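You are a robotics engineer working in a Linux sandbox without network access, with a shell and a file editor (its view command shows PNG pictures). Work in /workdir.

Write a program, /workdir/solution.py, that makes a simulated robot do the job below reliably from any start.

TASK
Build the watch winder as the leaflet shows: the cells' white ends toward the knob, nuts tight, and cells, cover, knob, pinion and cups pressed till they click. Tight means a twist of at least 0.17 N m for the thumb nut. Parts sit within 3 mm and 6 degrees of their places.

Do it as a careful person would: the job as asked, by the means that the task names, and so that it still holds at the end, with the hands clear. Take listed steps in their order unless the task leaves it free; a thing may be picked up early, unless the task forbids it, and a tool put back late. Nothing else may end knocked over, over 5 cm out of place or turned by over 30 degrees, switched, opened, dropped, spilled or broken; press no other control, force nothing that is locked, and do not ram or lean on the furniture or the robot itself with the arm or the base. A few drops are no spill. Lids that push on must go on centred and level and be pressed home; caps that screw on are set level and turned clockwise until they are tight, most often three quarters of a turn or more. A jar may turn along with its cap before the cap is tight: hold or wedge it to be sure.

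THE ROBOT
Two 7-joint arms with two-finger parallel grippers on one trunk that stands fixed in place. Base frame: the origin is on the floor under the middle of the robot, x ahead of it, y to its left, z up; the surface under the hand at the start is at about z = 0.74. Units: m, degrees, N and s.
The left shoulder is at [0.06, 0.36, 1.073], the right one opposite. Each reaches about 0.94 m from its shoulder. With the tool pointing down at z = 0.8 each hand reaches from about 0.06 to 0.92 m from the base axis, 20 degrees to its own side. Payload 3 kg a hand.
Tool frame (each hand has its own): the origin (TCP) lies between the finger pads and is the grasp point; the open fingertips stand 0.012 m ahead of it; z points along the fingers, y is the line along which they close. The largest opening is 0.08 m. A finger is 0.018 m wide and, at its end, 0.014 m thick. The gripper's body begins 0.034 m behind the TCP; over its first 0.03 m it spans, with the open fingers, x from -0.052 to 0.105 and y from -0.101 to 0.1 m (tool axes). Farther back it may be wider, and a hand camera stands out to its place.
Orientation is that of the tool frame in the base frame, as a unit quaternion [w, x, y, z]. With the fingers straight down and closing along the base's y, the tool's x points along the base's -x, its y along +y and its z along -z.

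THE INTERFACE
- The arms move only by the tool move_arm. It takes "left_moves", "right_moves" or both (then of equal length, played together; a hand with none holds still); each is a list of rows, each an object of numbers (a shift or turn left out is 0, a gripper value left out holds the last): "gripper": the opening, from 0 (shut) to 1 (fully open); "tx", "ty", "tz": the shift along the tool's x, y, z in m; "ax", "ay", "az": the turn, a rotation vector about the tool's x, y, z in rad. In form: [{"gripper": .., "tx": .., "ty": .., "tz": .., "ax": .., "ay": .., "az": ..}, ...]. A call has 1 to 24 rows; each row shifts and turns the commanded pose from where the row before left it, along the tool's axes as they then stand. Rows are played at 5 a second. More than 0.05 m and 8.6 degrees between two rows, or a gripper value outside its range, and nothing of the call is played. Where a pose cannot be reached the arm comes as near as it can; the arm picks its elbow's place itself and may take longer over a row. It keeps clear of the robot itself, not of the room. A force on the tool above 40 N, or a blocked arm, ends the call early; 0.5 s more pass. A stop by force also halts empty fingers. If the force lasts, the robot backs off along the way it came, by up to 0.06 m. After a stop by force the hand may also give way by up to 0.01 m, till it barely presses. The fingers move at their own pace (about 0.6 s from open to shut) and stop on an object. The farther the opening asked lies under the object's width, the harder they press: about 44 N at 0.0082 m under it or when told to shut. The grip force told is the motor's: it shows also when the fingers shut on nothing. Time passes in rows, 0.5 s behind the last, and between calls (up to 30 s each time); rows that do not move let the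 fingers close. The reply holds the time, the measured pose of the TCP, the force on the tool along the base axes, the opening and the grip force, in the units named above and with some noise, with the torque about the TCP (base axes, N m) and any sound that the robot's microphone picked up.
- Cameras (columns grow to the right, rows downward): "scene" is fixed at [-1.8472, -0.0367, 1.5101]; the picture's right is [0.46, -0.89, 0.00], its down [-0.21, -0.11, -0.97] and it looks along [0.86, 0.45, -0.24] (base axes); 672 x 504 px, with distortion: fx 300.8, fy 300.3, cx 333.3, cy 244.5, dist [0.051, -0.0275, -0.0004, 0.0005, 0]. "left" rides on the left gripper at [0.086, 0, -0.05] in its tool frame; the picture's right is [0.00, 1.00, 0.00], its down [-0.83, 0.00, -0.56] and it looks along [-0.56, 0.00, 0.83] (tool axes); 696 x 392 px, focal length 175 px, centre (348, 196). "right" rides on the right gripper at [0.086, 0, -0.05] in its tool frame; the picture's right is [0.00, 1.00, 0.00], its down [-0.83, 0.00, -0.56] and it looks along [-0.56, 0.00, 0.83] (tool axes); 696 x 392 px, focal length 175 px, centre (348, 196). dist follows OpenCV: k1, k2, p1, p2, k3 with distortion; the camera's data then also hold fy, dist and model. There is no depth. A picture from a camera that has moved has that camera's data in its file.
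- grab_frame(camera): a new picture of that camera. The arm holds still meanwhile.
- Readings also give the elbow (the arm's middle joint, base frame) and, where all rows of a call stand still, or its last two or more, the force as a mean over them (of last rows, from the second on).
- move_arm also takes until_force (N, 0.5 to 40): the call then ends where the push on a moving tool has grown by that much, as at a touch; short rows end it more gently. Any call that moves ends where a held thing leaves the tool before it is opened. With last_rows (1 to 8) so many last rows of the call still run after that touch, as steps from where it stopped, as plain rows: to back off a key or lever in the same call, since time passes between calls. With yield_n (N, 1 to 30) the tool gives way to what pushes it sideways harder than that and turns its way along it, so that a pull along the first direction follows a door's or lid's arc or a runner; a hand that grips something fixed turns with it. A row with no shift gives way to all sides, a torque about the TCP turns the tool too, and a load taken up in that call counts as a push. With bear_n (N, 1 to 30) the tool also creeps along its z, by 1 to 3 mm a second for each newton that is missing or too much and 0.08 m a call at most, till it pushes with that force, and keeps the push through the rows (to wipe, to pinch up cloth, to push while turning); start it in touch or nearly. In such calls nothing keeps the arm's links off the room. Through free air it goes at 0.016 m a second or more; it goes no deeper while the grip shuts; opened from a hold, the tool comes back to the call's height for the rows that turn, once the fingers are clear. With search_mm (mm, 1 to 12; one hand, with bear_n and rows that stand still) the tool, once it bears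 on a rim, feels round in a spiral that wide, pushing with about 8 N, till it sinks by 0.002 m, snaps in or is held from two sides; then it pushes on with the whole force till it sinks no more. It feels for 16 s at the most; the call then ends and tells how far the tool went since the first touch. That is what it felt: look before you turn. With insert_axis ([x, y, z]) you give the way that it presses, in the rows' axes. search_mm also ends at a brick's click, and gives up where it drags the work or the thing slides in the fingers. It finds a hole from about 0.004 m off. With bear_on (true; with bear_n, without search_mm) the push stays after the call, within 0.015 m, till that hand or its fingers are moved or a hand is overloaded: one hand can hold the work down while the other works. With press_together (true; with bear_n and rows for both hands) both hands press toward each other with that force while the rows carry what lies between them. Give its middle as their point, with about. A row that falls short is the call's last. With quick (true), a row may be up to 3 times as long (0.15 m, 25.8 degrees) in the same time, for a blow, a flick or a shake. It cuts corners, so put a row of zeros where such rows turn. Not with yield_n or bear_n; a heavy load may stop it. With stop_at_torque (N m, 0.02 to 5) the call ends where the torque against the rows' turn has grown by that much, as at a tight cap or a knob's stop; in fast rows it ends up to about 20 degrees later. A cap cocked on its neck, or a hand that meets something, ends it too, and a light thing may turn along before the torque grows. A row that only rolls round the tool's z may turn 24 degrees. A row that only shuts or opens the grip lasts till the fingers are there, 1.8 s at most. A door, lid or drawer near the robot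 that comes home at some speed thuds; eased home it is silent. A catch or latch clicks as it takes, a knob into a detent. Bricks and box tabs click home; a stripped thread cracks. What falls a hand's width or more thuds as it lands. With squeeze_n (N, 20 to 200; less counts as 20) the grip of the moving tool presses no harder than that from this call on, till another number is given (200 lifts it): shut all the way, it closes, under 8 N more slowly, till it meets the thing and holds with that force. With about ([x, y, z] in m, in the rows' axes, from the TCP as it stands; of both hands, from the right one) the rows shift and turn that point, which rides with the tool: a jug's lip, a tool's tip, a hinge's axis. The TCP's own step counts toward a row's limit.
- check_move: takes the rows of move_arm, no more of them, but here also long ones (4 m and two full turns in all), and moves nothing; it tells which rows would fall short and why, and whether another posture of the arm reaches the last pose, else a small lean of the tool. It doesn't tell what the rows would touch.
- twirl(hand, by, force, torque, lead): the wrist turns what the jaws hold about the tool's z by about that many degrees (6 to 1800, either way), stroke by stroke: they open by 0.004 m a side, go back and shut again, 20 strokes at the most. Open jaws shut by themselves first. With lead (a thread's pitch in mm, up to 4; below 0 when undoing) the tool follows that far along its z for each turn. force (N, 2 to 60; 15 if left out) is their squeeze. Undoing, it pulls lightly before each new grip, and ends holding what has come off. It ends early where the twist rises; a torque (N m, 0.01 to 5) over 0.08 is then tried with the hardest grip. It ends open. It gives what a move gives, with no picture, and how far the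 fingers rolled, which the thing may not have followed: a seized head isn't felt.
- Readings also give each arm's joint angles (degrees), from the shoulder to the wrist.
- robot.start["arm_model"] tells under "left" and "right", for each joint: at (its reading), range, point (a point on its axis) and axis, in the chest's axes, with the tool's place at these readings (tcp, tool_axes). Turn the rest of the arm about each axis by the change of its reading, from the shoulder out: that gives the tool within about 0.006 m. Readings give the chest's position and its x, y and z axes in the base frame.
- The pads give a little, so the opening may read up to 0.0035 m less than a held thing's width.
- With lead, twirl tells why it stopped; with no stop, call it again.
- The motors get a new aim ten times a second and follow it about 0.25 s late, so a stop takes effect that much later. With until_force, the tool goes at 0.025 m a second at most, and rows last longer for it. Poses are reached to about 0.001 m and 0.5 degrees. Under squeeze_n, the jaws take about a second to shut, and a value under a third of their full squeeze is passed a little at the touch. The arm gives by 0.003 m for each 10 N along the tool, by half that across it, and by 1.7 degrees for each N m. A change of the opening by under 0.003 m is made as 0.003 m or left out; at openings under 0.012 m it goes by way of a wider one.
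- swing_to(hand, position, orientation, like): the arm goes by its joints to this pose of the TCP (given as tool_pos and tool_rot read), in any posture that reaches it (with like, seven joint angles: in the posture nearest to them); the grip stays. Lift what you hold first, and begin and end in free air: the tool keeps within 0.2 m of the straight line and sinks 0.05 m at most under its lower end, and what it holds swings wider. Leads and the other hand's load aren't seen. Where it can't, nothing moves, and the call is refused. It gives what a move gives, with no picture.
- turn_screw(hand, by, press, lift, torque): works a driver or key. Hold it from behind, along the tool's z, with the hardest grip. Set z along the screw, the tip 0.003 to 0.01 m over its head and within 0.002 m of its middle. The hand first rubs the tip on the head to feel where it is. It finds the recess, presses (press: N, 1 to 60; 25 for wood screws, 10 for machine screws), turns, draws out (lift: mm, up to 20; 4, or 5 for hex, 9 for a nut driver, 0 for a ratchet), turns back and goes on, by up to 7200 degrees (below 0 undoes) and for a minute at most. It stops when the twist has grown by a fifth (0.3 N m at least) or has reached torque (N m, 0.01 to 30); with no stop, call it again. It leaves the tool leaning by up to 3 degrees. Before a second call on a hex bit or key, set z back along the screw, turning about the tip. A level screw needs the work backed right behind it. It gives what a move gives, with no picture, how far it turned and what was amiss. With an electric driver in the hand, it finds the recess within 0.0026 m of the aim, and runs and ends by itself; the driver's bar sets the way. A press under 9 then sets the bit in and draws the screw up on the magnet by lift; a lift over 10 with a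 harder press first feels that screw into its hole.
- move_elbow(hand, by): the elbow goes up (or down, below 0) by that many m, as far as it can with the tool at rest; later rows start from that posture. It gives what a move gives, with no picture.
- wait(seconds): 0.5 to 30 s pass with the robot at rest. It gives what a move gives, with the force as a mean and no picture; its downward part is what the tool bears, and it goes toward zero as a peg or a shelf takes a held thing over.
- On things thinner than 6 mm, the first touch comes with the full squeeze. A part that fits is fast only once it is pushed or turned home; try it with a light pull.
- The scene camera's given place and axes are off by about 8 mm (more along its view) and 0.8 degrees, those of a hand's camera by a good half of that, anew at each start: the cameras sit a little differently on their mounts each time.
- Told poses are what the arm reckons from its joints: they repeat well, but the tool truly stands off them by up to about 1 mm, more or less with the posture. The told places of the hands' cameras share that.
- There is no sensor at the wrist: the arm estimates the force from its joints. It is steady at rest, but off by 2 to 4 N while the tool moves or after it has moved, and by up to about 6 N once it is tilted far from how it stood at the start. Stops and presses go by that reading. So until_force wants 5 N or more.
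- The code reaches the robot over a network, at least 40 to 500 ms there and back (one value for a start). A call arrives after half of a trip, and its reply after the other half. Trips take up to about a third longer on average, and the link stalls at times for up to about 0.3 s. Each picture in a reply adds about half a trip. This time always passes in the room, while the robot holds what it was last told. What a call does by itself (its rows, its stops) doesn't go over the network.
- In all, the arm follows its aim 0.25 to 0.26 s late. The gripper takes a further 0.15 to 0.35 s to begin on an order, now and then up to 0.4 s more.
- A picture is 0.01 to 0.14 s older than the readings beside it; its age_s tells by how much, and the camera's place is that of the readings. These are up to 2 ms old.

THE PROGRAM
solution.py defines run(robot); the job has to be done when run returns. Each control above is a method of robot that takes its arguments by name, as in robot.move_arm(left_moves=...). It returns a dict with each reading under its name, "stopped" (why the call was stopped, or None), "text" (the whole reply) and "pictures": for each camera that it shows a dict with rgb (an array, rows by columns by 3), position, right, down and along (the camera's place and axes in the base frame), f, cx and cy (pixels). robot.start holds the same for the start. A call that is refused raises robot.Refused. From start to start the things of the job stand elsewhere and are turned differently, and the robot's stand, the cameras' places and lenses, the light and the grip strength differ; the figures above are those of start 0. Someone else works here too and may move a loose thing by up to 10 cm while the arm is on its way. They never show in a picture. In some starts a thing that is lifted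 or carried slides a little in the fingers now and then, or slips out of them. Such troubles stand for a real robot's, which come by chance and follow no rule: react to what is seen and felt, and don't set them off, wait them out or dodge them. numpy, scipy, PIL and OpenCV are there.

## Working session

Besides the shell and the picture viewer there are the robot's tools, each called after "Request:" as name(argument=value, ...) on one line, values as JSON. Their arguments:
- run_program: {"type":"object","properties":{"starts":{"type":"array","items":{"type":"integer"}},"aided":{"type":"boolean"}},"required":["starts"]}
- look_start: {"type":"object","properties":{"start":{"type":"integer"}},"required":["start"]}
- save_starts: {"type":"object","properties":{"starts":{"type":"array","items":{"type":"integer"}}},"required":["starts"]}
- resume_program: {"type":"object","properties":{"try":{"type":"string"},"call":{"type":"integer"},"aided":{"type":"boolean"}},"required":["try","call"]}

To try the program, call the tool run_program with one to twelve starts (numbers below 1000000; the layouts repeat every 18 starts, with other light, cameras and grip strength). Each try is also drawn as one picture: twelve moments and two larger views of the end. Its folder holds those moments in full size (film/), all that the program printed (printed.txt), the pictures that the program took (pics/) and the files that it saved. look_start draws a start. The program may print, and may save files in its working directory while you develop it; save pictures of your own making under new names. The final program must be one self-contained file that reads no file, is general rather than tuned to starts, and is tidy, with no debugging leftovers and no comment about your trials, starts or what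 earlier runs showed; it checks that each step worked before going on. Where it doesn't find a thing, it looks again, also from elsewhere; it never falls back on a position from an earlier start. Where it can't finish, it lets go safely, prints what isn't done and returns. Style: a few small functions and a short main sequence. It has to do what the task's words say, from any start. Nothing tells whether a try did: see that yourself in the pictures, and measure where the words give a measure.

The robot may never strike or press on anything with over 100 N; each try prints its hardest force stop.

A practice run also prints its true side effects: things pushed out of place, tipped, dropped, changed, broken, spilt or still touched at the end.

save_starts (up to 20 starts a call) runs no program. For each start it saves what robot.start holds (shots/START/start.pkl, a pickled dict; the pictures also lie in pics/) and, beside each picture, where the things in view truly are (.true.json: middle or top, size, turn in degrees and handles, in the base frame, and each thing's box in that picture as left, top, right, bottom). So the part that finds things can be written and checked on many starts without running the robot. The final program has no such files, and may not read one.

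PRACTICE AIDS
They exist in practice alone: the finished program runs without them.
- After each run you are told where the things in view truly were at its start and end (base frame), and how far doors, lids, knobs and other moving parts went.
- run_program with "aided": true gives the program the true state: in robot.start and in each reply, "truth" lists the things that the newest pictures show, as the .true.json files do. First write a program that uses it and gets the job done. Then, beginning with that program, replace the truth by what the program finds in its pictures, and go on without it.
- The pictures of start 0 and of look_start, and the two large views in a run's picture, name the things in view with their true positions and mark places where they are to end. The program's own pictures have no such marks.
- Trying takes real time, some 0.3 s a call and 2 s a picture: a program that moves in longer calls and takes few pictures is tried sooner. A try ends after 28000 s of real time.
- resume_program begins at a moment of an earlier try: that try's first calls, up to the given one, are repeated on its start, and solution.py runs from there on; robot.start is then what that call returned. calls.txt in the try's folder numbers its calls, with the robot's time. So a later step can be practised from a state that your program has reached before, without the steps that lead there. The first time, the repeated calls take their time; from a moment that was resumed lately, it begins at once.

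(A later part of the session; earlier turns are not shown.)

Request:
run_program(starts=[0,3,4,6,7,8,9,10,11,12,13,14], aided=true)

```text
start 0: the program ran to its end; ended at 1357 s after 1177 calls; force stops 0; side effects: none; picture: runs/025_start0/film.png
truly, at the start (base frame, m): winder base middle [0.734, -0.092, 0.775], turned -3.0 degrees; motor middle [0.567, 0.404, 0.759], turned -148.0 degrees; small gear middle [0.799, 0.18, 0.747], turned 75.0 degrees; large gear middle [0.615, 0.145, 0.756], turned 5.0 degrees; spacer middle [0.665, 0.271, 0.754], turned 48.0 degrees; small gear middle [0.485, 0.216, 0.747], turned 93.0 degrees; large gear middle [0.861, 0.376, 0.756], turned -44.0 degrees; spacer middle [0.596, 0.209, 0.754], turned -27.0 degrees; brass bridge middle [0.523, -0.037, 0.757], turned -89.0 degrees; gold watch middle [0.724, -0.333, 0.758], turned -140.0 degrees; silver watch middle [0.789, -0.22, 0.758], turned -177.0 degrees; cell middle [0.785, 0.374, 0.747], turned -129.0 degrees; cell middle [0.735, 0.134, 0.747], turned -7.0 degrees; cell cover middle [0.494, 0.376, 0.75], turned 111.0 degrees; red pinion middle [0.725, 0.202, 0.747], turned -119.0 degrees; thumb nut middle [0.831, -0.283, 0.747], turned -54.0 degrees
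truly, at the end (base frame, m): winder base middle [0.685, -0.052, 0.775], turned -33.0 degrees; motor middle [0.696, -0.035, 0.767], turned 147.0 degrees; small gear middle [0.681, -0.026, 0.783], turned 101.0 degrees; large gear middle [0.74, -0.064, 0.792], turned 62.0 degrees; spacer middle [0.615, 0.019, 0.776], turned 75.0 degrees; small gear middle [0.711, -0.045, 0.783], turned 120.0 degrees; large gear middle [0.653, -0.007, 0.792], turned -1.0 degrees; spacer middle [0.778, -0.089, 0.776], turned 29.0 degrees; brass bridge middle [0.523, -0.037, 0.757], turned -89.0 degrees; gold watch middle [0.724, -0.333, 0.758], turned -140.0 degrees; silver watch middle [0.789, -0.22, 0.758], turned -177.0 degrees; cell cover middle [0.664, -0.084, 0.773], turned 146.0 degrees; red pinion middle [0.696, -0.035, 0.782], turned -93.0 degrees; thumb nut middle [0.831, -0.283, 0.747], turned -54.0 degrees; watch cup middle [0.504, -0.235, 0.754], turned 178.0 degrees; thumb nut middle [0.6, -0.19, 0.747], turned -15.0 degrees
Trying again: the fingers did not close on the cup.
Trying again: the bridge could not be taken up.
Trying again: the bridge could not be taken up.
Trying again: the bridge could not be taken up.
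Stopped: the bridge could not be taken up. Not fitted: bridge, thumb nut, thumb nut, cup, cup, gold watch, silver watch.

start 3: the program ran to its end; ended at 1318 s after 923 calls; force stops 0; side effects: none; picture: runs/025_start3/film.png
truly, at the start (base frame, m): winder base middle [0.578, -0.262, 0.775], turned -12.0 degrees; motor middle [0.318, -0.014, 0.759], turned 167.0 degrees; small gear middle [0.552, -0.088, 0.747], turned 140.0 degrees; large gear middle [0.516, 0.031, 0.756], turned -19.0 degrees; spacer middle [0.452, 0.047, 0.754], turned 54.0 degrees; small gear middle [0.465, 0.233, 0.747], turned 145.0 degrees; large gear middle [0.391, 0.174, 0.756], turned 19.0 degrees; spacer middle [0.582, 0.187, 0.754], turned -32.0 degrees; brass bridge middle [0.373, -0.18, 0.757], turned -86.0 degrees; gold watch middle [0.521, -0.576, 0.758], turned 38.0 degrees; silver watch middle [0.762, -0.459, 0.758], turned 16.0 degrees; cell middle [0.735, 0.112, 0.747], turned 111.0 degrees; cell middle [0.468, -0.143, 0.747], turned 171.0 degrees; cell cover middle [0.382, 0.331, 0.75], turned 138.0 degrees; red pinion middle [0.59, 0.12, 0.747], turned -83.0 degrees; thumb nut middle [0.523, -0.37, 0.747], turned 168.0 degrees
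truly, at the end (base frame, m): winder base middle [0.578, -0.261, 0.775], turned -12.0 degrees; motor middle [0.582, -0.242, 0.767], turned -12.0 degrees; large gear middle [0.633, -0.253, 0.792], turned -121.0 degrees; spacer middle [0.677, -0.263, 0.776], turned -50.0 degrees; large gear middle [0.531, -0.231, 0.792], turned -98.0 degrees; spacer middle [0.486, -0.221, 0.776], turned -134.0 degrees; brass bridge middle [0.582, -0.242, 0.794], turned 168.0 degrees; gold watch middle [0.531, -0.231, 0.83], turned -12.0 degrees; silver watch middle [0.632, -0.254, 0.83], turned -12.0 degrees; cell cover middle [0.569, -0.299, 0.773], turned -12.0 degrees; thumb nut middle [0.486, -0.221, 0.803], turned 90.0 degrees; watch cup middle [0.633, -0.253, 0.813], turned 153.0 degrees; thumb nut middle [0.678, -0.263, 0.803], turned 67.0 degrees; watch cup middle [0.531, -0.231, 0.813], turned 116.0 degrees; speed knob middle [0.653, -0.317, 0.77], turned -126.0 degrees; cooling coil middle [0.43, 0.73, 0.782], turned -90.0 degrees
Trying again: the pinion is not where it was.
The watch winder is built.

start 4: the program ran to its end; ended at 1382 s after 1004 calls; force stops 1, the hardest at 40 N; side effects: none; picture: runs/025_start4/film.png
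truly, at the start (base frame, m): winder base middle [0.724, -0.105, 0.775], turned -163.0 degrees; motor middle [0.7, 0.18, 0.759], turned 71.0 degrees; small gear middle [0.693, 0.017, 0.747], turned -67.0 degrees; large gear middle [0.591, 0.374, 0.756], turned -88.0 degrees; spacer middle [0.783, 0.133, 0.754], turned 71.0 degrees; small gear middle [0.724, 0.347, 0.747], turned -160.0 degrees; large gear middle [0.498, 0.249, 0.756], turned 73.0 degrees; spacer middle [0.837, 0.042, 0.754], turned -107.0 degrees; brass bridge middle [0.54, -0.099, 0.757], turned -97.0 degrees; gold watch middle [0.512, -0.421, 0.758], turned 178.0 degrees; silver watch middle [0.785, -0.345, 0.758], turned 159.0 degrees; cell middle [0.656, 0.229, 0.747], turned -157.0 degrees; cell middle [0.485, 0.144, 0.747], turned -116.0 degrees; cell cover middle [0.592, 0.228, 0.75], turned -85.0 degrees; red pinion middle [0.615, 0.124, 0.747], turned 62.0 degrees; thumb nut middle [0.872, -0.296, 0.747], turned -128.0 degrees
truly, at the end (base frame, m): winder base middle [0.705, -0.145, 0.775], turned -173.0 degrees; motor middle [0.708, -0.165, 0.767], turned 7.0 degrees; small gear middle [0.69, -0.167, 0.783], turned -136.0 degrees; large gear middle [0.759, -0.158, 0.792], turned 159.0 degrees; spacer middle [0.611, -0.177, 0.776], turned -41.0 degrees; large gear middle [0.656, -0.171, 0.792], turned -27.0 degrees; spacer middle [0.805, -0.153, 0.776], turned -116.0 degrees; brass bridge middle [0.708, -0.164, 0.794], turned -173.0 degrees; gold watch middle [0.759, -0.158, 0.83], turned -173.0 degrees; silver watch middle [0.656, -0.171, 0.83], turned -173.0 degrees; cell cover middle [0.701, -0.107, 0.773], turned -173.0 degrees; red pinion middle [0.708, -0.165, 0.782], turned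 -19.0 degrees; thumb nut middle [0.805, -0.153, 0.803], turned -96.0 degrees; watch cup middle [0.656, -0.171, 0.813], turned -115.0 degrees; thumb nut middle [0.611, -0.177, 0.803], turned 75.0 degrees; watch cup middle [0.759, -0.158, 0.813], turned 1.0 degrees
The watch winder is built.

start 6: the program ran to its end; ended at 1424 s after 879 calls; force stops 2, the hardest at 40 N; side effects: none; picture: runs/025_start6/film.png
truly, at the start (base frame, m): winder base middle [0.677, -0.019, 0.775], turned -89.0 degrees; motor middle [0.49, -0.18, 0.759], turned 2.0 degrees; small gear middle [0.822, 0.022, 0.747], turned 164.0 degrees; large gear middle [0.783, -0.041, 0.756], turned -2.0 degrees; spacer middle [0.812, 0.277, 0.754], turned 6.0 degrees; small gear middle [0.498, 0.274, 0.747], turned -96.0 degrees; large gear middle [0.665, 0.284, 0.756], turned 58.0 degrees; spacer middle [0.585, 0.162, 0.754], turned -145.0 degrees; brass bridge middle [0.531, -0.016, 0.757], turned -87.0 degrees; gold watch middle [0.722, -0.247, 0.758], turned 170.0 degrees; silver watch middle [0.83, -0.291, 0.758], turned 132.0 degrees; cell middle [0.651, 0.445, 0.747], turned 35.0 degrees; cell middle [0.529, 0.402, 0.747], turned 51.0 degrees; cell cover middle [0.772, 0.183, 0.75], turned -112.0 degrees; red pinion middle [0.797, 0.089, 0.747], turned -67.0 degrees; thumb nut middle [0.588, -0.385, 0.747], turned -112.0 degrees
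truly, at the end (base frame, m): winder base middle [0.675, -0.019, 0.775], turned -90.0 degrees; motor middle [0.695, -0.019, 0.767], turned 90.0 degrees; small gear middle [0.695, -0.001, 0.783], turned -163.0 degrees; large gear middle [0.694, 0.033, 0.792], turned -61.0 degrees; spacer middle [0.695, 0.079, 0.776], turned -41.0 degrees; small gear middle [0.695, -0.037, 0.783], turned -125.0 degrees; large gear middle [0.695, -0.071, 0.792], turned 18.0 degrees; spacer middle [0.695, -0.117, 0.776], turned -144.0 degrees; brass bridge middle [0.695, -0.019, 0.794], turned -90.0 degrees; gold watch middle [0.694, 0.033, 0.83], turned -90.0 degrees; silver watch middle [0.695, -0.071, 0.83], turned -91.0 degrees; cell cover middle [0.637, -0.019, 0.773], turned -90.0 degrees; red pinion middle [0.695, -0.019, 0.782], turned -99.0 degrees; thumb nut middle [0.695, -0.117, 0.803], turned -85.0 degrees; watch cup middle [0.695, -0.071, 0.813], turned -103.0 degrees; thumb nut middle [0.695, 0.079, 0.803], turned 150.0 degrees
Trying again: the base is not where it was.
The watch winder is built.

start 7: the program ran to its end; ended at 604 s after 361 calls; force stops 0; side effects: none; picture: runs/025_start7/film.png
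truly, at the start (base frame, m): winder base middle [0.784, 0.02, 0.775], turned -17.0 degrees; motor middle [0.726, 0.281, 0.759], turned -29.0 degrees; small gear middle [0.546, 0.116, 0.747], turned -156.0 degrees; large gear middle [0.552, 0.262, 0.756], turned 46.0 degrees; spacer middle [0.68, 0.276, 0.754], turned 95.0 degrees; small gear middle [0.624, 0.253, 0.747], turned 15.0 degrees; large gear middle [0.703, 0.155, 0.756], turned 44.0 degrees; spacer middle [0.728, 0.22, 0.754], turned -11.0 degrees; brass bridge middle [0.614, -0.073, 0.757], turned -89.0 degrees; gold watch middle [0.711, -0.188, 0.758], turned 140.0 degrees; silver watch middle [0.693, -0.324, 0.758], turned -39.0 degrees; cell middle [0.895, 0.394, 0.747], turned 177.0 degrees; cell middle [0.542, 0.049, 0.747], turned 171.0 degrees; cell cover middle [0.598, 0.397, 0.75], turned -81.0 degrees; red pinion middle [0.527, 0.201, 0.747], turned -79.0 degrees; thumb nut middle [0.565, -0.511, 0.747], turned -157.0 degrees
truly, at the end (base frame, m): winder base middle [0.725, -0.024, 0.775], turned -68.0 degrees; motor middle [0.726, 0.281, 0.759], turned -29.0 degrees; small gear middle [0.546, 0.116, 0.747], turned -156.0 degrees; large gear middle [0.552, 0.262, 0.756], turned 46.0 degrees; spacer middle [0.68, 0.276, 0.754], turned 95.0 degrees; small gear middle [0.624, 0.253, 0.747], turned 15.0 degrees; large gear middle [0.703, 0.155, 0.756], turned 44.0 degrees; spacer middle [0.728, 0.22, 0.754], turned -11.0 degrees; brass bridge middle [0.614, -0.073, 0.757], turned -89.0 degrees; gold watch middle [0.711, -0.188, 0.758], turned 140.0 degrees; silver watch middle [0.693, -0.324, 0.758], turned -39.0 degrees; cell middle [0.679, -0.011, 0.772], turned -68.0 degrees; cell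 middle [0.7, -0.065, 0.772], turned -68.0 degrees; cell cover middle [0.599, 0.396, 0.75], turned -30.0 degrees; red pinion middle [0.527, 0.201, 0.747], turned -79.0 degrees; thumb nut middle [0.565, -0.511, 0.747], turned -157.0 degrees
Trying again: the left arm did not get where it was sent.
Trying again: the left arm did not get where it was sent.
Trying again: the left arm did not get where it was sent.
Trying again: the left arm did not get where it was sent.
Stopped: the left arm did not get where it was sent. Not fitted: cover, motor, pinion, small gear, small gear, large gear, large gear, spacer, spacer, bridge, thumb nut, thumb nut, cup, cup, gold watch, silver watch.

start 8: the program ran to its end; ended at 781 s after 524 calls; force stops 1, the hardest at 53 N; side effects: none; picture: runs/025_start8/film.png
truly, at the start (base frame, m): winder base middle [0.567, -0.13, 0.775], turned -94.0 degrees; motor middle [0.395, 0.296, 0.759], turned -134.0 degrees; small gear middle [0.73, 0.408, 0.747], turned 84.0 degrees; large gear middle [0.576, 0.092, 0.756], turned 43.0 degrees; spacer middle [0.527, 0.158, 0.754], turned 14.0 degrees; small gear middle [0.595, 0.277, 0.747], turned -152.0 degrees; large gear middle [0.52, 0.264, 0.756], turned 98.0 degrees; spacer middle [0.518, 0.195, 0.754], turned 131.0 degrees; brass bridge middle [0.444, -0.099, 0.757], turned -95.0 degrees; gold watch middle [0.704, -0.082, 0.758], turned -138.0 degrees; silver watch middle [0.538, -0.323, 0.758], turned -53.0 degrees; cell middle [0.673, 0.103, 0.747], turned 39.0 degrees; cell middle [0.692, 0.04, 0.747], turned 13.0 degrees; cell cover middle [0.455, 0.295, 0.75], turned -90.0 degrees; red pinion middle [0.626, 0.15, 0.747], turned -20.0 degrees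; thumb nut middle [0.386, 0.023, 0.747], turned -164.0 degrees
truly, at the end (base frame, m): winder base middle [0.567, -0.13, 0.775], turned -95.0 degrees; motor middle [0.587, -0.132, 0.767], turned -94.0 degrees; small gear middle [0.701, 0.224, 0.748], turned 77.0 degrees; large gear middle [0.576, 0.092, 0.756], turned 43.0 degrees; spacer middle [0.527, 0.158, 0.754], turned 14.0 degrees; small gear middle [0.586, -0.15, 0.783], turned 173.0 degrees; large gear middle [0.52, 0.264, 0.756], turned 98.0 degrees; spacer middle [0.518, 0.195, 0.754], turned 131.0 degrees; brass bridge middle [0.444, -0.099, 0.757], turned -95.0 degrees; gold watch middle [0.704, -0.082, 0.758], turned -138.0 degrees; silver watch middle [0.538, -0.323, 0.758], turned -53.0 degrees; cell cover middle [0.529, -0.127, 0.773], turned -95.0 degrees; red pinion middle [0.587, -0.132, 0.782], turned -53.0 degrees; thumb nut middle [0.386, 0.023, 0.747], turned -164.0 degrees; watch cup middle [0.495, -0.427, 0.754], turned 113.0 degrees; thumb nut middle [0.452, -0.283, 0.747], turned 42.0 degrees
Trying again: the motor slipped out of the fingers.
Trying again: the small gear slipped out of the fingers.
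Trying again: the fingers did not close on the small gear.
Trying again: the fingers did not close on the small gear.
Trying again: the fingers did not close on the small gear.
Stopped: the fingers did not close on the small gear. Not fitted: small gear, large gear, large gear, spacer, spacer, bridge, thumb nut, thumb nut, cup, cup, gold watch, silver watch.

start 9: the program ran to its end; ended at 1088 s after 828 calls; force stops 2, the hardest at 40 N; side effects: none; picture: runs/025_start9/film.png
truly, at the start (base frame, m): winder base middle [0.625, -0.181, 0.775], turned -102.0 degrees; motor middle [0.525, 0.181, 0.759], turned -46.0 degrees; small gear middle [0.341, 0.07, 0.747], turned -110.0 degrees; large gear middle [0.593, 0.149, 0.756], turned -114.0 degrees; spacer middle [0.564, 0.024, 0.754], turned -140.0 degrees; small gear middle [0.598, -0.028, 0.747], turned -153.0 degrees; large gear middle [0.665, 0.058, 0.756], turned -41.0 degrees; spacer middle [0.583, 0.277, 0.754], turned -2.0 degrees; brass bridge middle [0.362, -0.108, 0.757], turned -91.0 degrees; gold watch middle [0.457, -0.49, 0.758], turned 11.0 degrees; silver watch middle [0.556, -0.461, 0.758], turned -127.0 degrees; cell middle [0.729, 0.209, 0.747], turned -44.0 degrees; cell middle [0.449, 0.093, 0.747], turned 98.0 degrees; cell cover middle [0.391, 0.256, 0.75], turned -132.0 degrees; red pinion middle [0.501, -0.079, 0.747], turned -16.0 degrees; watch cup middle [0.469, -0.375, 0.754], turned -171.0 degrees
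truly, at the end (base frame, m): winder base middle [0.615, -0.182, 0.775], turned -92.0 degrees; motor middle [0.635, -0.183, 0.767], turned -92.0 degrees; small gear middle [0.634, -0.2, 0.783], turned -126.0 degrees; large gear middle [0.636, -0.131, 0.792], turned -116.0 degrees; spacer middle [0.632, -0.28, 0.776], turned -127.0 degrees; large gear middle [0.633, -0.234, 0.792], turned 17.0 degrees; spacer middle [0.638, -0.085, 0.776], turned -34.0 degrees; brass bridge middle [0.635, -0.183, 0.794], turned -91.0 degrees; gold watch middle [0.637, -0.131, 0.83], turned -92.0 degrees; silver watch middle [0.633, -0.234, 0.83], turned -92.0 degrees; cell cover middle [0.577, -0.181, 0.773], turned -92.0 degrees; red pinion middle [0.635, -0.183, 0.782], turned -3.0 degrees; thumb nut middle [0.637, -0.084, 0.803], turned -126.0 degrees; watch cup middle [0.636, -0.131, 0.813], turned -128.0 degrees; thumb nut middle [0.632, -0.28, 0.803], turned 148.0 degrees; watch cup middle [0.633, -0.234, 0.813], turned -23.0 degrees
The watch winder is built.

start 10: the program ran to its end; ended at 611 s after 316 calls; force stops 0; side effects: none; picture: runs/025_start10/film.png
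truly, at the start (base frame, m): winder base middle [0.525, -0.13, 0.775], turned -90.0 degrees; motor middle [0.44, 0.158, 0.759], turned -88.0 degrees; small gear middle [0.679, 0.022, 0.747], turned 136.0 degrees; large gear middle [0.359, 0.24, 0.756], turned -139.0 degrees; spacer middle [0.329, 0.324, 0.754], turned 169.0 degrees; small gear middle [0.436, 0.236, 0.747], turned 153.0 degrees; large gear middle [0.563, 0.089, 0.756], turned 127.0 degrees; spacer middle [0.687, -0.106, 0.754], turned 174.0 degrees; brass bridge middle [0.357, -0.199, 0.757], turned -102.0 degrees; gold watch middle [0.544, -0.446, 0.758], turned 170.0 degrees; silver watch middle [0.548, -0.311, 0.758], turned -26.0 degrees; cell middle [0.519, 0.236, 0.747], turned -172.0 degrees; cell middle [0.486, 0.074, 0.747], turned 102.0 degrees; cell cover middle [0.632, 0.282, 0.75], turned 18.0 degrees; red pinion middle [0.413, 0.003, 0.747], turned -63.0 degrees; thumb nut middle [0.433, -0.099, 0.747], turned 167.0 degrees
truly, at the end (base frame, m): winder base middle [0.525, -0.13, 0.775], turned -90.0 degrees; motor middle [0.44, 0.158, 0.759], turned -88.0 degrees; small gear middle [0.679, 0.022, 0.747], turned 136.0 degrees; large gear middle [0.359, 0.24, 0.756], turned -139.0 degrees; small gear middle [0.436, 0.236, 0.747], turned 153.0 degrees; large gear middle [0.563, 0.089, 0.756], turned 127.0 degrees; spacer middle [0.687, -0.106, 0.754], turned 174.0 degrees; brass bridge middle [0.357, -0.199, 0.757], turned -102.0 degrees; gold watch middle [0.544, -0.446, 0.758], turned 170.0 degrees; silver watch middle [0.548, -0.311, 0.758], turned -26.0 degrees; cell middle [0.487, -0.159, 0.772], turned -90.0 degrees; cell middle [0.487, -0.101, 0.772], turned -90.0 degrees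; cell cover middle [0.675, 0.29, 0.75], turned -60.0 degrees; red pinion middle [0.413, 0.003, 0.747], turned -63.0 degrees; thumb nut middle [0.433, -0.099, 0.747], turned 167.0 degrees; watch cup middle [0.664, -0.381, 0.754], turned 113.0 degrees
Trying again: the left arm did not get where it was sent.
Trying again: the left arm did not get where it was sent.
Trying again: the cover slipped out of the fingers.
Trying again: the fingers did not close on the cover.
Stopped: the left arm did not get where it was sent. Not fitted: cover, motor, pinion, small gear, small gear, large gear, large gear, spacer, spacer, bridge, thumb nut, thumb nut, cup, cup, gold watch, silver watch.

start 11: the program ran to its end; ended at 1362 s after 873 calls; force stops 0; side effects: none; picture: runs/025_start11/film.png
truly, at the start (base frame, m): winder base middle [0.632, -0.061, 0.775], turned -83.0 degrees; motor middle [0.694, 0.097, 0.759], turned -108.0 degrees; small gear middle [0.505, 0.017, 0.747], turned -132.0 degrees; large gear middle [0.372, 0.189, 0.756], turned 99.0 degrees; spacer middle [0.511, 0.337, 0.754], turned -23.0 degrees; small gear middle [0.533, 0.179, 0.747], turned 24.0 degrees; large gear middle [0.469, 0.281, 0.756], turned 98.0 degrees; spacer middle [0.399, 0.262, 0.754], turned 174.0 degrees; brass bridge middle [0.416, -0.102, 0.757], turned -68.0 degrees; gold watch middle [0.523, -0.372, 0.758], turned -49.0 degrees; silver watch middle [0.632, -0.337, 0.758], turned -143.0 degrees; cell middle [0.685, 0.159, 0.747], turned -4.0 degrees; cell middle [0.531, -0.121, 0.747], turned 73.0 degrees; cell cover middle [0.635, 0.34, 0.75], turned 65.0 degrees; red pinion middle [0.583, 0.166, 0.747], turned 126.0 degrees; thumb nut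 middle [0.377, -0.544, 0.747], turned -171.0 degrees
truly, at the end (base frame, m): winder base middle [0.632, -0.061, 0.775], turned -83.0 degrees; motor middle [0.651, -0.059, 0.767], turned -83.0 degrees; large gear middle [0.645, -0.007, 0.792], turned 96.0 degrees; spacer middle [0.639, 0.039, 0.776], turned -61.0 degrees; large gear middle [0.658, -0.11, 0.792], turned 75.0 degrees; spacer middle [0.664, -0.156, 0.776], turned 166.0 degrees; brass bridge middle [0.652, -0.059, 0.794], turned -83.0 degrees; gold watch middle [0.523, -0.372, 0.758], turned -49.0 degrees; silver watch middle [0.632, -0.337, 0.758], turned -143.0 degrees; cell cover middle [0.594, -0.066, 0.773], turned 97.0 degrees; thumb nut middle [0.639, 0.039, 0.803], turned -115.0 degrees; watch cup middle [0.69, -0.249, 0.754], turned 3.0 degrees; thumb nut middle [0.664, -0.156, 0.803], turned 137.0 degrees; watch cup middle [0.691, -0.505, 0.754], turned -139.0 degrees; speed knob middle [0.605, -0.151, 0.77], turned 171.0 degrees; cooling coil middle [0.48, 0.78, 0.782], turned -90.0 degrees
Trying again: the thumb nut slipped out of the fingers.
Trying again: the base is not where it was.
Trying again: the base is not where it was.
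Trying again: the base is not where it was.
Trying again: the cup slipped out of the fingers.
Stopped: the base is not where it was. Not fitted: cup, cup, gold watch, silver watch.

start 12: the program ran to its end; ended at 630 s after 427 calls; force stops 5, the hardest at 47 N; side effects: none; picture: runs/025_start12/film.png
truly, at the start (base frame, m): winder base middle [0.664, -0.072, 0.775], turned 95.0 degrees; motor middle [0.827, -0.029, 0.759], turned 68.0 degrees; small gear middle [0.552, 0.035, 0.747], turned -84.0 degrees; large gear middle [0.852, 0.223, 0.756], turned -151.0 degrees; spacer middle [0.6, 0.351, 0.754], turned 81.0 degrees; small gear middle [0.72, 0.26, 0.747], turned -26.0 degrees; large gear middle [0.796, 0.406, 0.756], turned -58.0 degrees; spacer middle [0.641, 0.44, 0.754], turned -98.0 degrees; brass bridge middle [0.495, -0.095, 0.757], turned -89.0 degrees; gold watch middle [0.488, -0.256, 0.758], turned -92.0 degrees; silver watch middle [0.692, -0.318, 0.758], turned -136.0 degrees; cell middle [0.642, 0.156, 0.747], turned 91.0 degrees; cell middle [0.705, 0.207, 0.747], turned 175.0 degrees; cell cover middle [0.579, 0.287, 0.75], turned -25.0 degrees; red pinion middle [0.49, 0.093, 0.747], turned 21.0 degrees; thumb nut middle [0.792, -0.416, 0.747], turned 140.0 degrees
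truly, at the end (base frame, m): 
Trying again: the motor does not go in.
Trying again: the motor does not go in.
Trying again: the motor does not go in.
Trying again: the motor does not go in.
Stopped: the motor does not go in. Not fitted: motor, pinion, small gear, small gear, large gear, large gear, spacer, spacer, bridge, thumb nut, thumb nut, cup, cup, gold watch, silver watch.

start 13: the program ran to its end; ended at 1966 s after 1092 calls; force stops 1, the hardest at 40 N; side effects: none; picture: runs/025_start13/film.png
truly, at the start (base frame, m): winder base middle [0.761, 0.02, 0.775], turned -33.0 degrees; motor middle [0.822, -0.131, 0.759], turned 77.0 degrees; small gear middle [0.737, 0.351, 0.747], turned -116.0 degrees; large gear middle [0.765, 0.25, 0.756], turned -41.0 degrees; spacer middle [0.807, 0.173, 0.754], turned 85.0 degrees; small gear middle [0.67, 0.432, 0.747], turned 112.0 degrees; large gear middle [0.885, 0.385, 0.756], turned -111.0 degrees; spacer middle [0.856, 0.224, 0.754], turned 45.0 degrees; brass bridge middle [0.585, -0.019, 0.757], turned -88.0 degrees; gold watch middle [0.786, -0.282, 0.758], turned 130.0 degrees; silver watch middle [0.892, -0.198, 0.758], turned 99.0 degrees; cell middle [0.549, 0.329, 0.747], turned -70.0 degrees; cell middle [0.677, 0.233, 0.747], turned -121.0 degrees; cell cover middle [0.789, 0.496, 0.75], turned 27.0 degrees; red pinion middle [0.529, 0.211, 0.747], turned 158.0 degrees; thumb nut middle [0.615, -0.157, 0.747], turned -73.0 degrees
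truly, at the end (base frame, m): winder base middle [0.72, 0.02, 0.775], turned -73.0 degrees; motor middle [0.739, 0.026, 0.767], turned 107.0 degrees; small gear middle [0.734, 0.043, 0.783], turned -143.0 degrees; large gear middle [0.755, -0.023, 0.792], turned -24.0 degrees; spacer middle [0.769, -0.067, 0.776], turned 72.0 degrees; small gear middle [0.745, 0.009, 0.783], turned 84.0 degrees; large gear middle [0.724, 0.076, 0.792], turned -144.0 degrees; spacer middle [0.71, 0.12, 0.776], turned 63.0 degrees; brass bridge middle [0.739, 0.027, 0.794], turned -73.0 degrees; gold watch middle [0.725, 0.076, 0.83], turned -73.0 degrees; silver watch middle [0.755, -0.023, 0.83], turned -73.0 degrees; cell cover middle [0.684, 0.009, 0.773], turned -73.0 degrees; red pinion middle [0.739, 0.026, 0.782], turned 146.0 degrees; thumb nut middle [0.769, -0.067, 0.803], turned -53.0 degrees; watch cup middle [0.724, 0.076, 0.813], turned 63.0 degrees; thumb nut middle [0.71, 0.12, 0.803], turned -20.0 degrees
Trying again: the cover does not go in.
Trying again: the cover does not go in.
The watch winder is built.

start 14: the program ran to its end; ended at 1155 s after 784 calls; force stops 3, the hardest at 40 N; side effects: none; picture: runs/025_start14/film.png
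truly, at the start (base frame, m): winder base middle [0.71, 0.005, 0.775], turned -88.0 degrees; motor middle [0.607, 0.374, 0.759], turned 110.0 degrees; small gear middle [0.666, 0.502, 0.747], turned 20.0 degrees; large gear middle [0.83, 0.179, 0.756], turned 76.0 degrees; spacer middle [0.748, 0.285, 0.754], turned 83.0 degrees; small gear middle [0.814, 0.123, 0.747], turned -162.0 degrees; large gear middle [0.881, 0.052, 0.756], turned 146.0 degrees; spacer middle [0.578, 0.479, 0.754], turned 63.0 degrees; brass bridge middle [0.577, 0.044, 0.757], turned -101.0 degrees; gold watch middle [0.883, -0.165, 0.758], turned 174.0 degrees; silver watch middle [0.783, -0.214, 0.758], turned -50.0 degrees; cell middle [0.894, 0.306, 0.747], turned -121.0 degrees; cell middle [0.543, 0.354, 0.747], turned 17.0 degrees; cell cover middle [0.706, 0.374, 0.75], turned 158.0 degrees; red pinion middle [0.82, 0.31, 0.747], turned 71.0 degrees; thumb nut middle [0.734, -0.319, 0.747], turned 5.0 degrees
truly, at the end (base frame, m): winder base middle [0.707, 0.006, 0.775], turned -87.0 degrees; motor middle [0.727, 0.007, 0.767], turned 93.0 degrees; small gear middle [0.728, -0.011, 0.783], turned -34.0 degrees; large gear middle [0.725, 0.059, 0.792], turned 92.0 degrees; spacer middle [0.733, -0.091, 0.776], turned 86.0 degrees; small gear middle [0.726, 0.024, 0.782], turned -159.0 degrees; large gear middle [0.73, -0.045, 0.792], turned 118.0 degrees; spacer middle [0.563, 0.502, 0.748], turned 34.0 degrees; brass bridge middle [0.577, 0.044, 0.757], turned -101.0 degrees; gold watch middle [0.883, -0.165, 0.758], turned 174.0 degrees; silver watch middle [0.783, -0.214, 0.758], turned -50.0 degrees; cell cover middle [0.669, 0.004, 0.773], turned 93.0 degrees; red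 pinion middle [0.727, 0.007, 0.782], turned 19.0 degrees; watch cup middle [0.936, -0.324, 0.754], turned -15.0 degrees; thumb nut middle [0.568, -0.159, 0.747], turned -94.0 degrees; watch cup middle [0.657, -0.446, 0.754], turned -98.0 degrees
Trying again: the motor does not go in.
Trying again: the pinion slipped out of the fingers.
Trying again: the large gear slipped out of the fingers.
Trying again: the spacer slipped out of the fingers.
Trying again: the spacer is not to be seen.
Trying again: the spacer is not to be seen.
Trying again: the spacer is not to be seen.
Stopped: the spacer is not to be seen. Not fitted: spacer, bridge, thumb nut, thumb nut, cup, cup, gold watch, silver watch.
```

```bash
cd /workdir; ls; ls src dev runs | head -120; wc -l src/*
```

```text
dev
pics
runs
shots
solution.py
src
start0
tools_truth.py
truth_all.txt
dev:
build.sh
cal1.py
cal16r.npy
cal2.py
col.pkl
col.py
dl.py
ed.py
efit.py
fd.py
lay_0.pkl
lay_1.pkl
lay_10.pkl
lay_11.pkl
lay_13.pkl
lay_14.pkl
lay_17.pkl
lay_2.pkl
lay_3.pkl
lay_4.pkl
lay_5.pkl
lay_7.pkl
log.py
m2.py
maps.py
meas.py
mounts.pkl
p.out
p1.py
plot.py
q1.py
q2.py
r1.py
rl.py
s1.py
s2.py
s3.py
s4.py
s5.py
s6.py
s7.py
s8.py
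s9.py
sm.sh
t1.py
t2.py
t3.py
t4.py
t_stock.py
tri.py
x0.py
x1.py
x2.py
x3.py
xlib.py

runs:
002_start16
003_start16
004_start16
005_start16
006_start0
006_start1
006_start2
006_start3
006_start4
006_start5
007_start10
007_start11
007_start13
007_start14
007_start17
007_start7
008_start16
009_start16
010_start16
011_start16
012_start16
013_start16
014_start16
015_start16
016_start16
017_start16
018_start16
019_start16
020_start16
021_start16
022_start13
022_start7
023_start13
023_start7
024_start1
024_start16
024_start2
024_start5
025_start0
025_start10
025_start11
025_start12
025_start13
025_start14
025_start3
025_start4
025_start6
025_start7
025_start8
025_start9

src:
a_geometry.py
b_parts.py
c_edges.py
c_search.py
d_arm.py
e_bench.py
f_plans.py
g_steps.py
  119 src/a_geometry.py
  139 src/b_parts.py
  117 src/c_edges.py
  112 src/c_search.py
  122 src/d_arm.py
  143 src/e_bench.py
  135 src/f_plans.py
  254 src/g_steps.py
 1141 total
```

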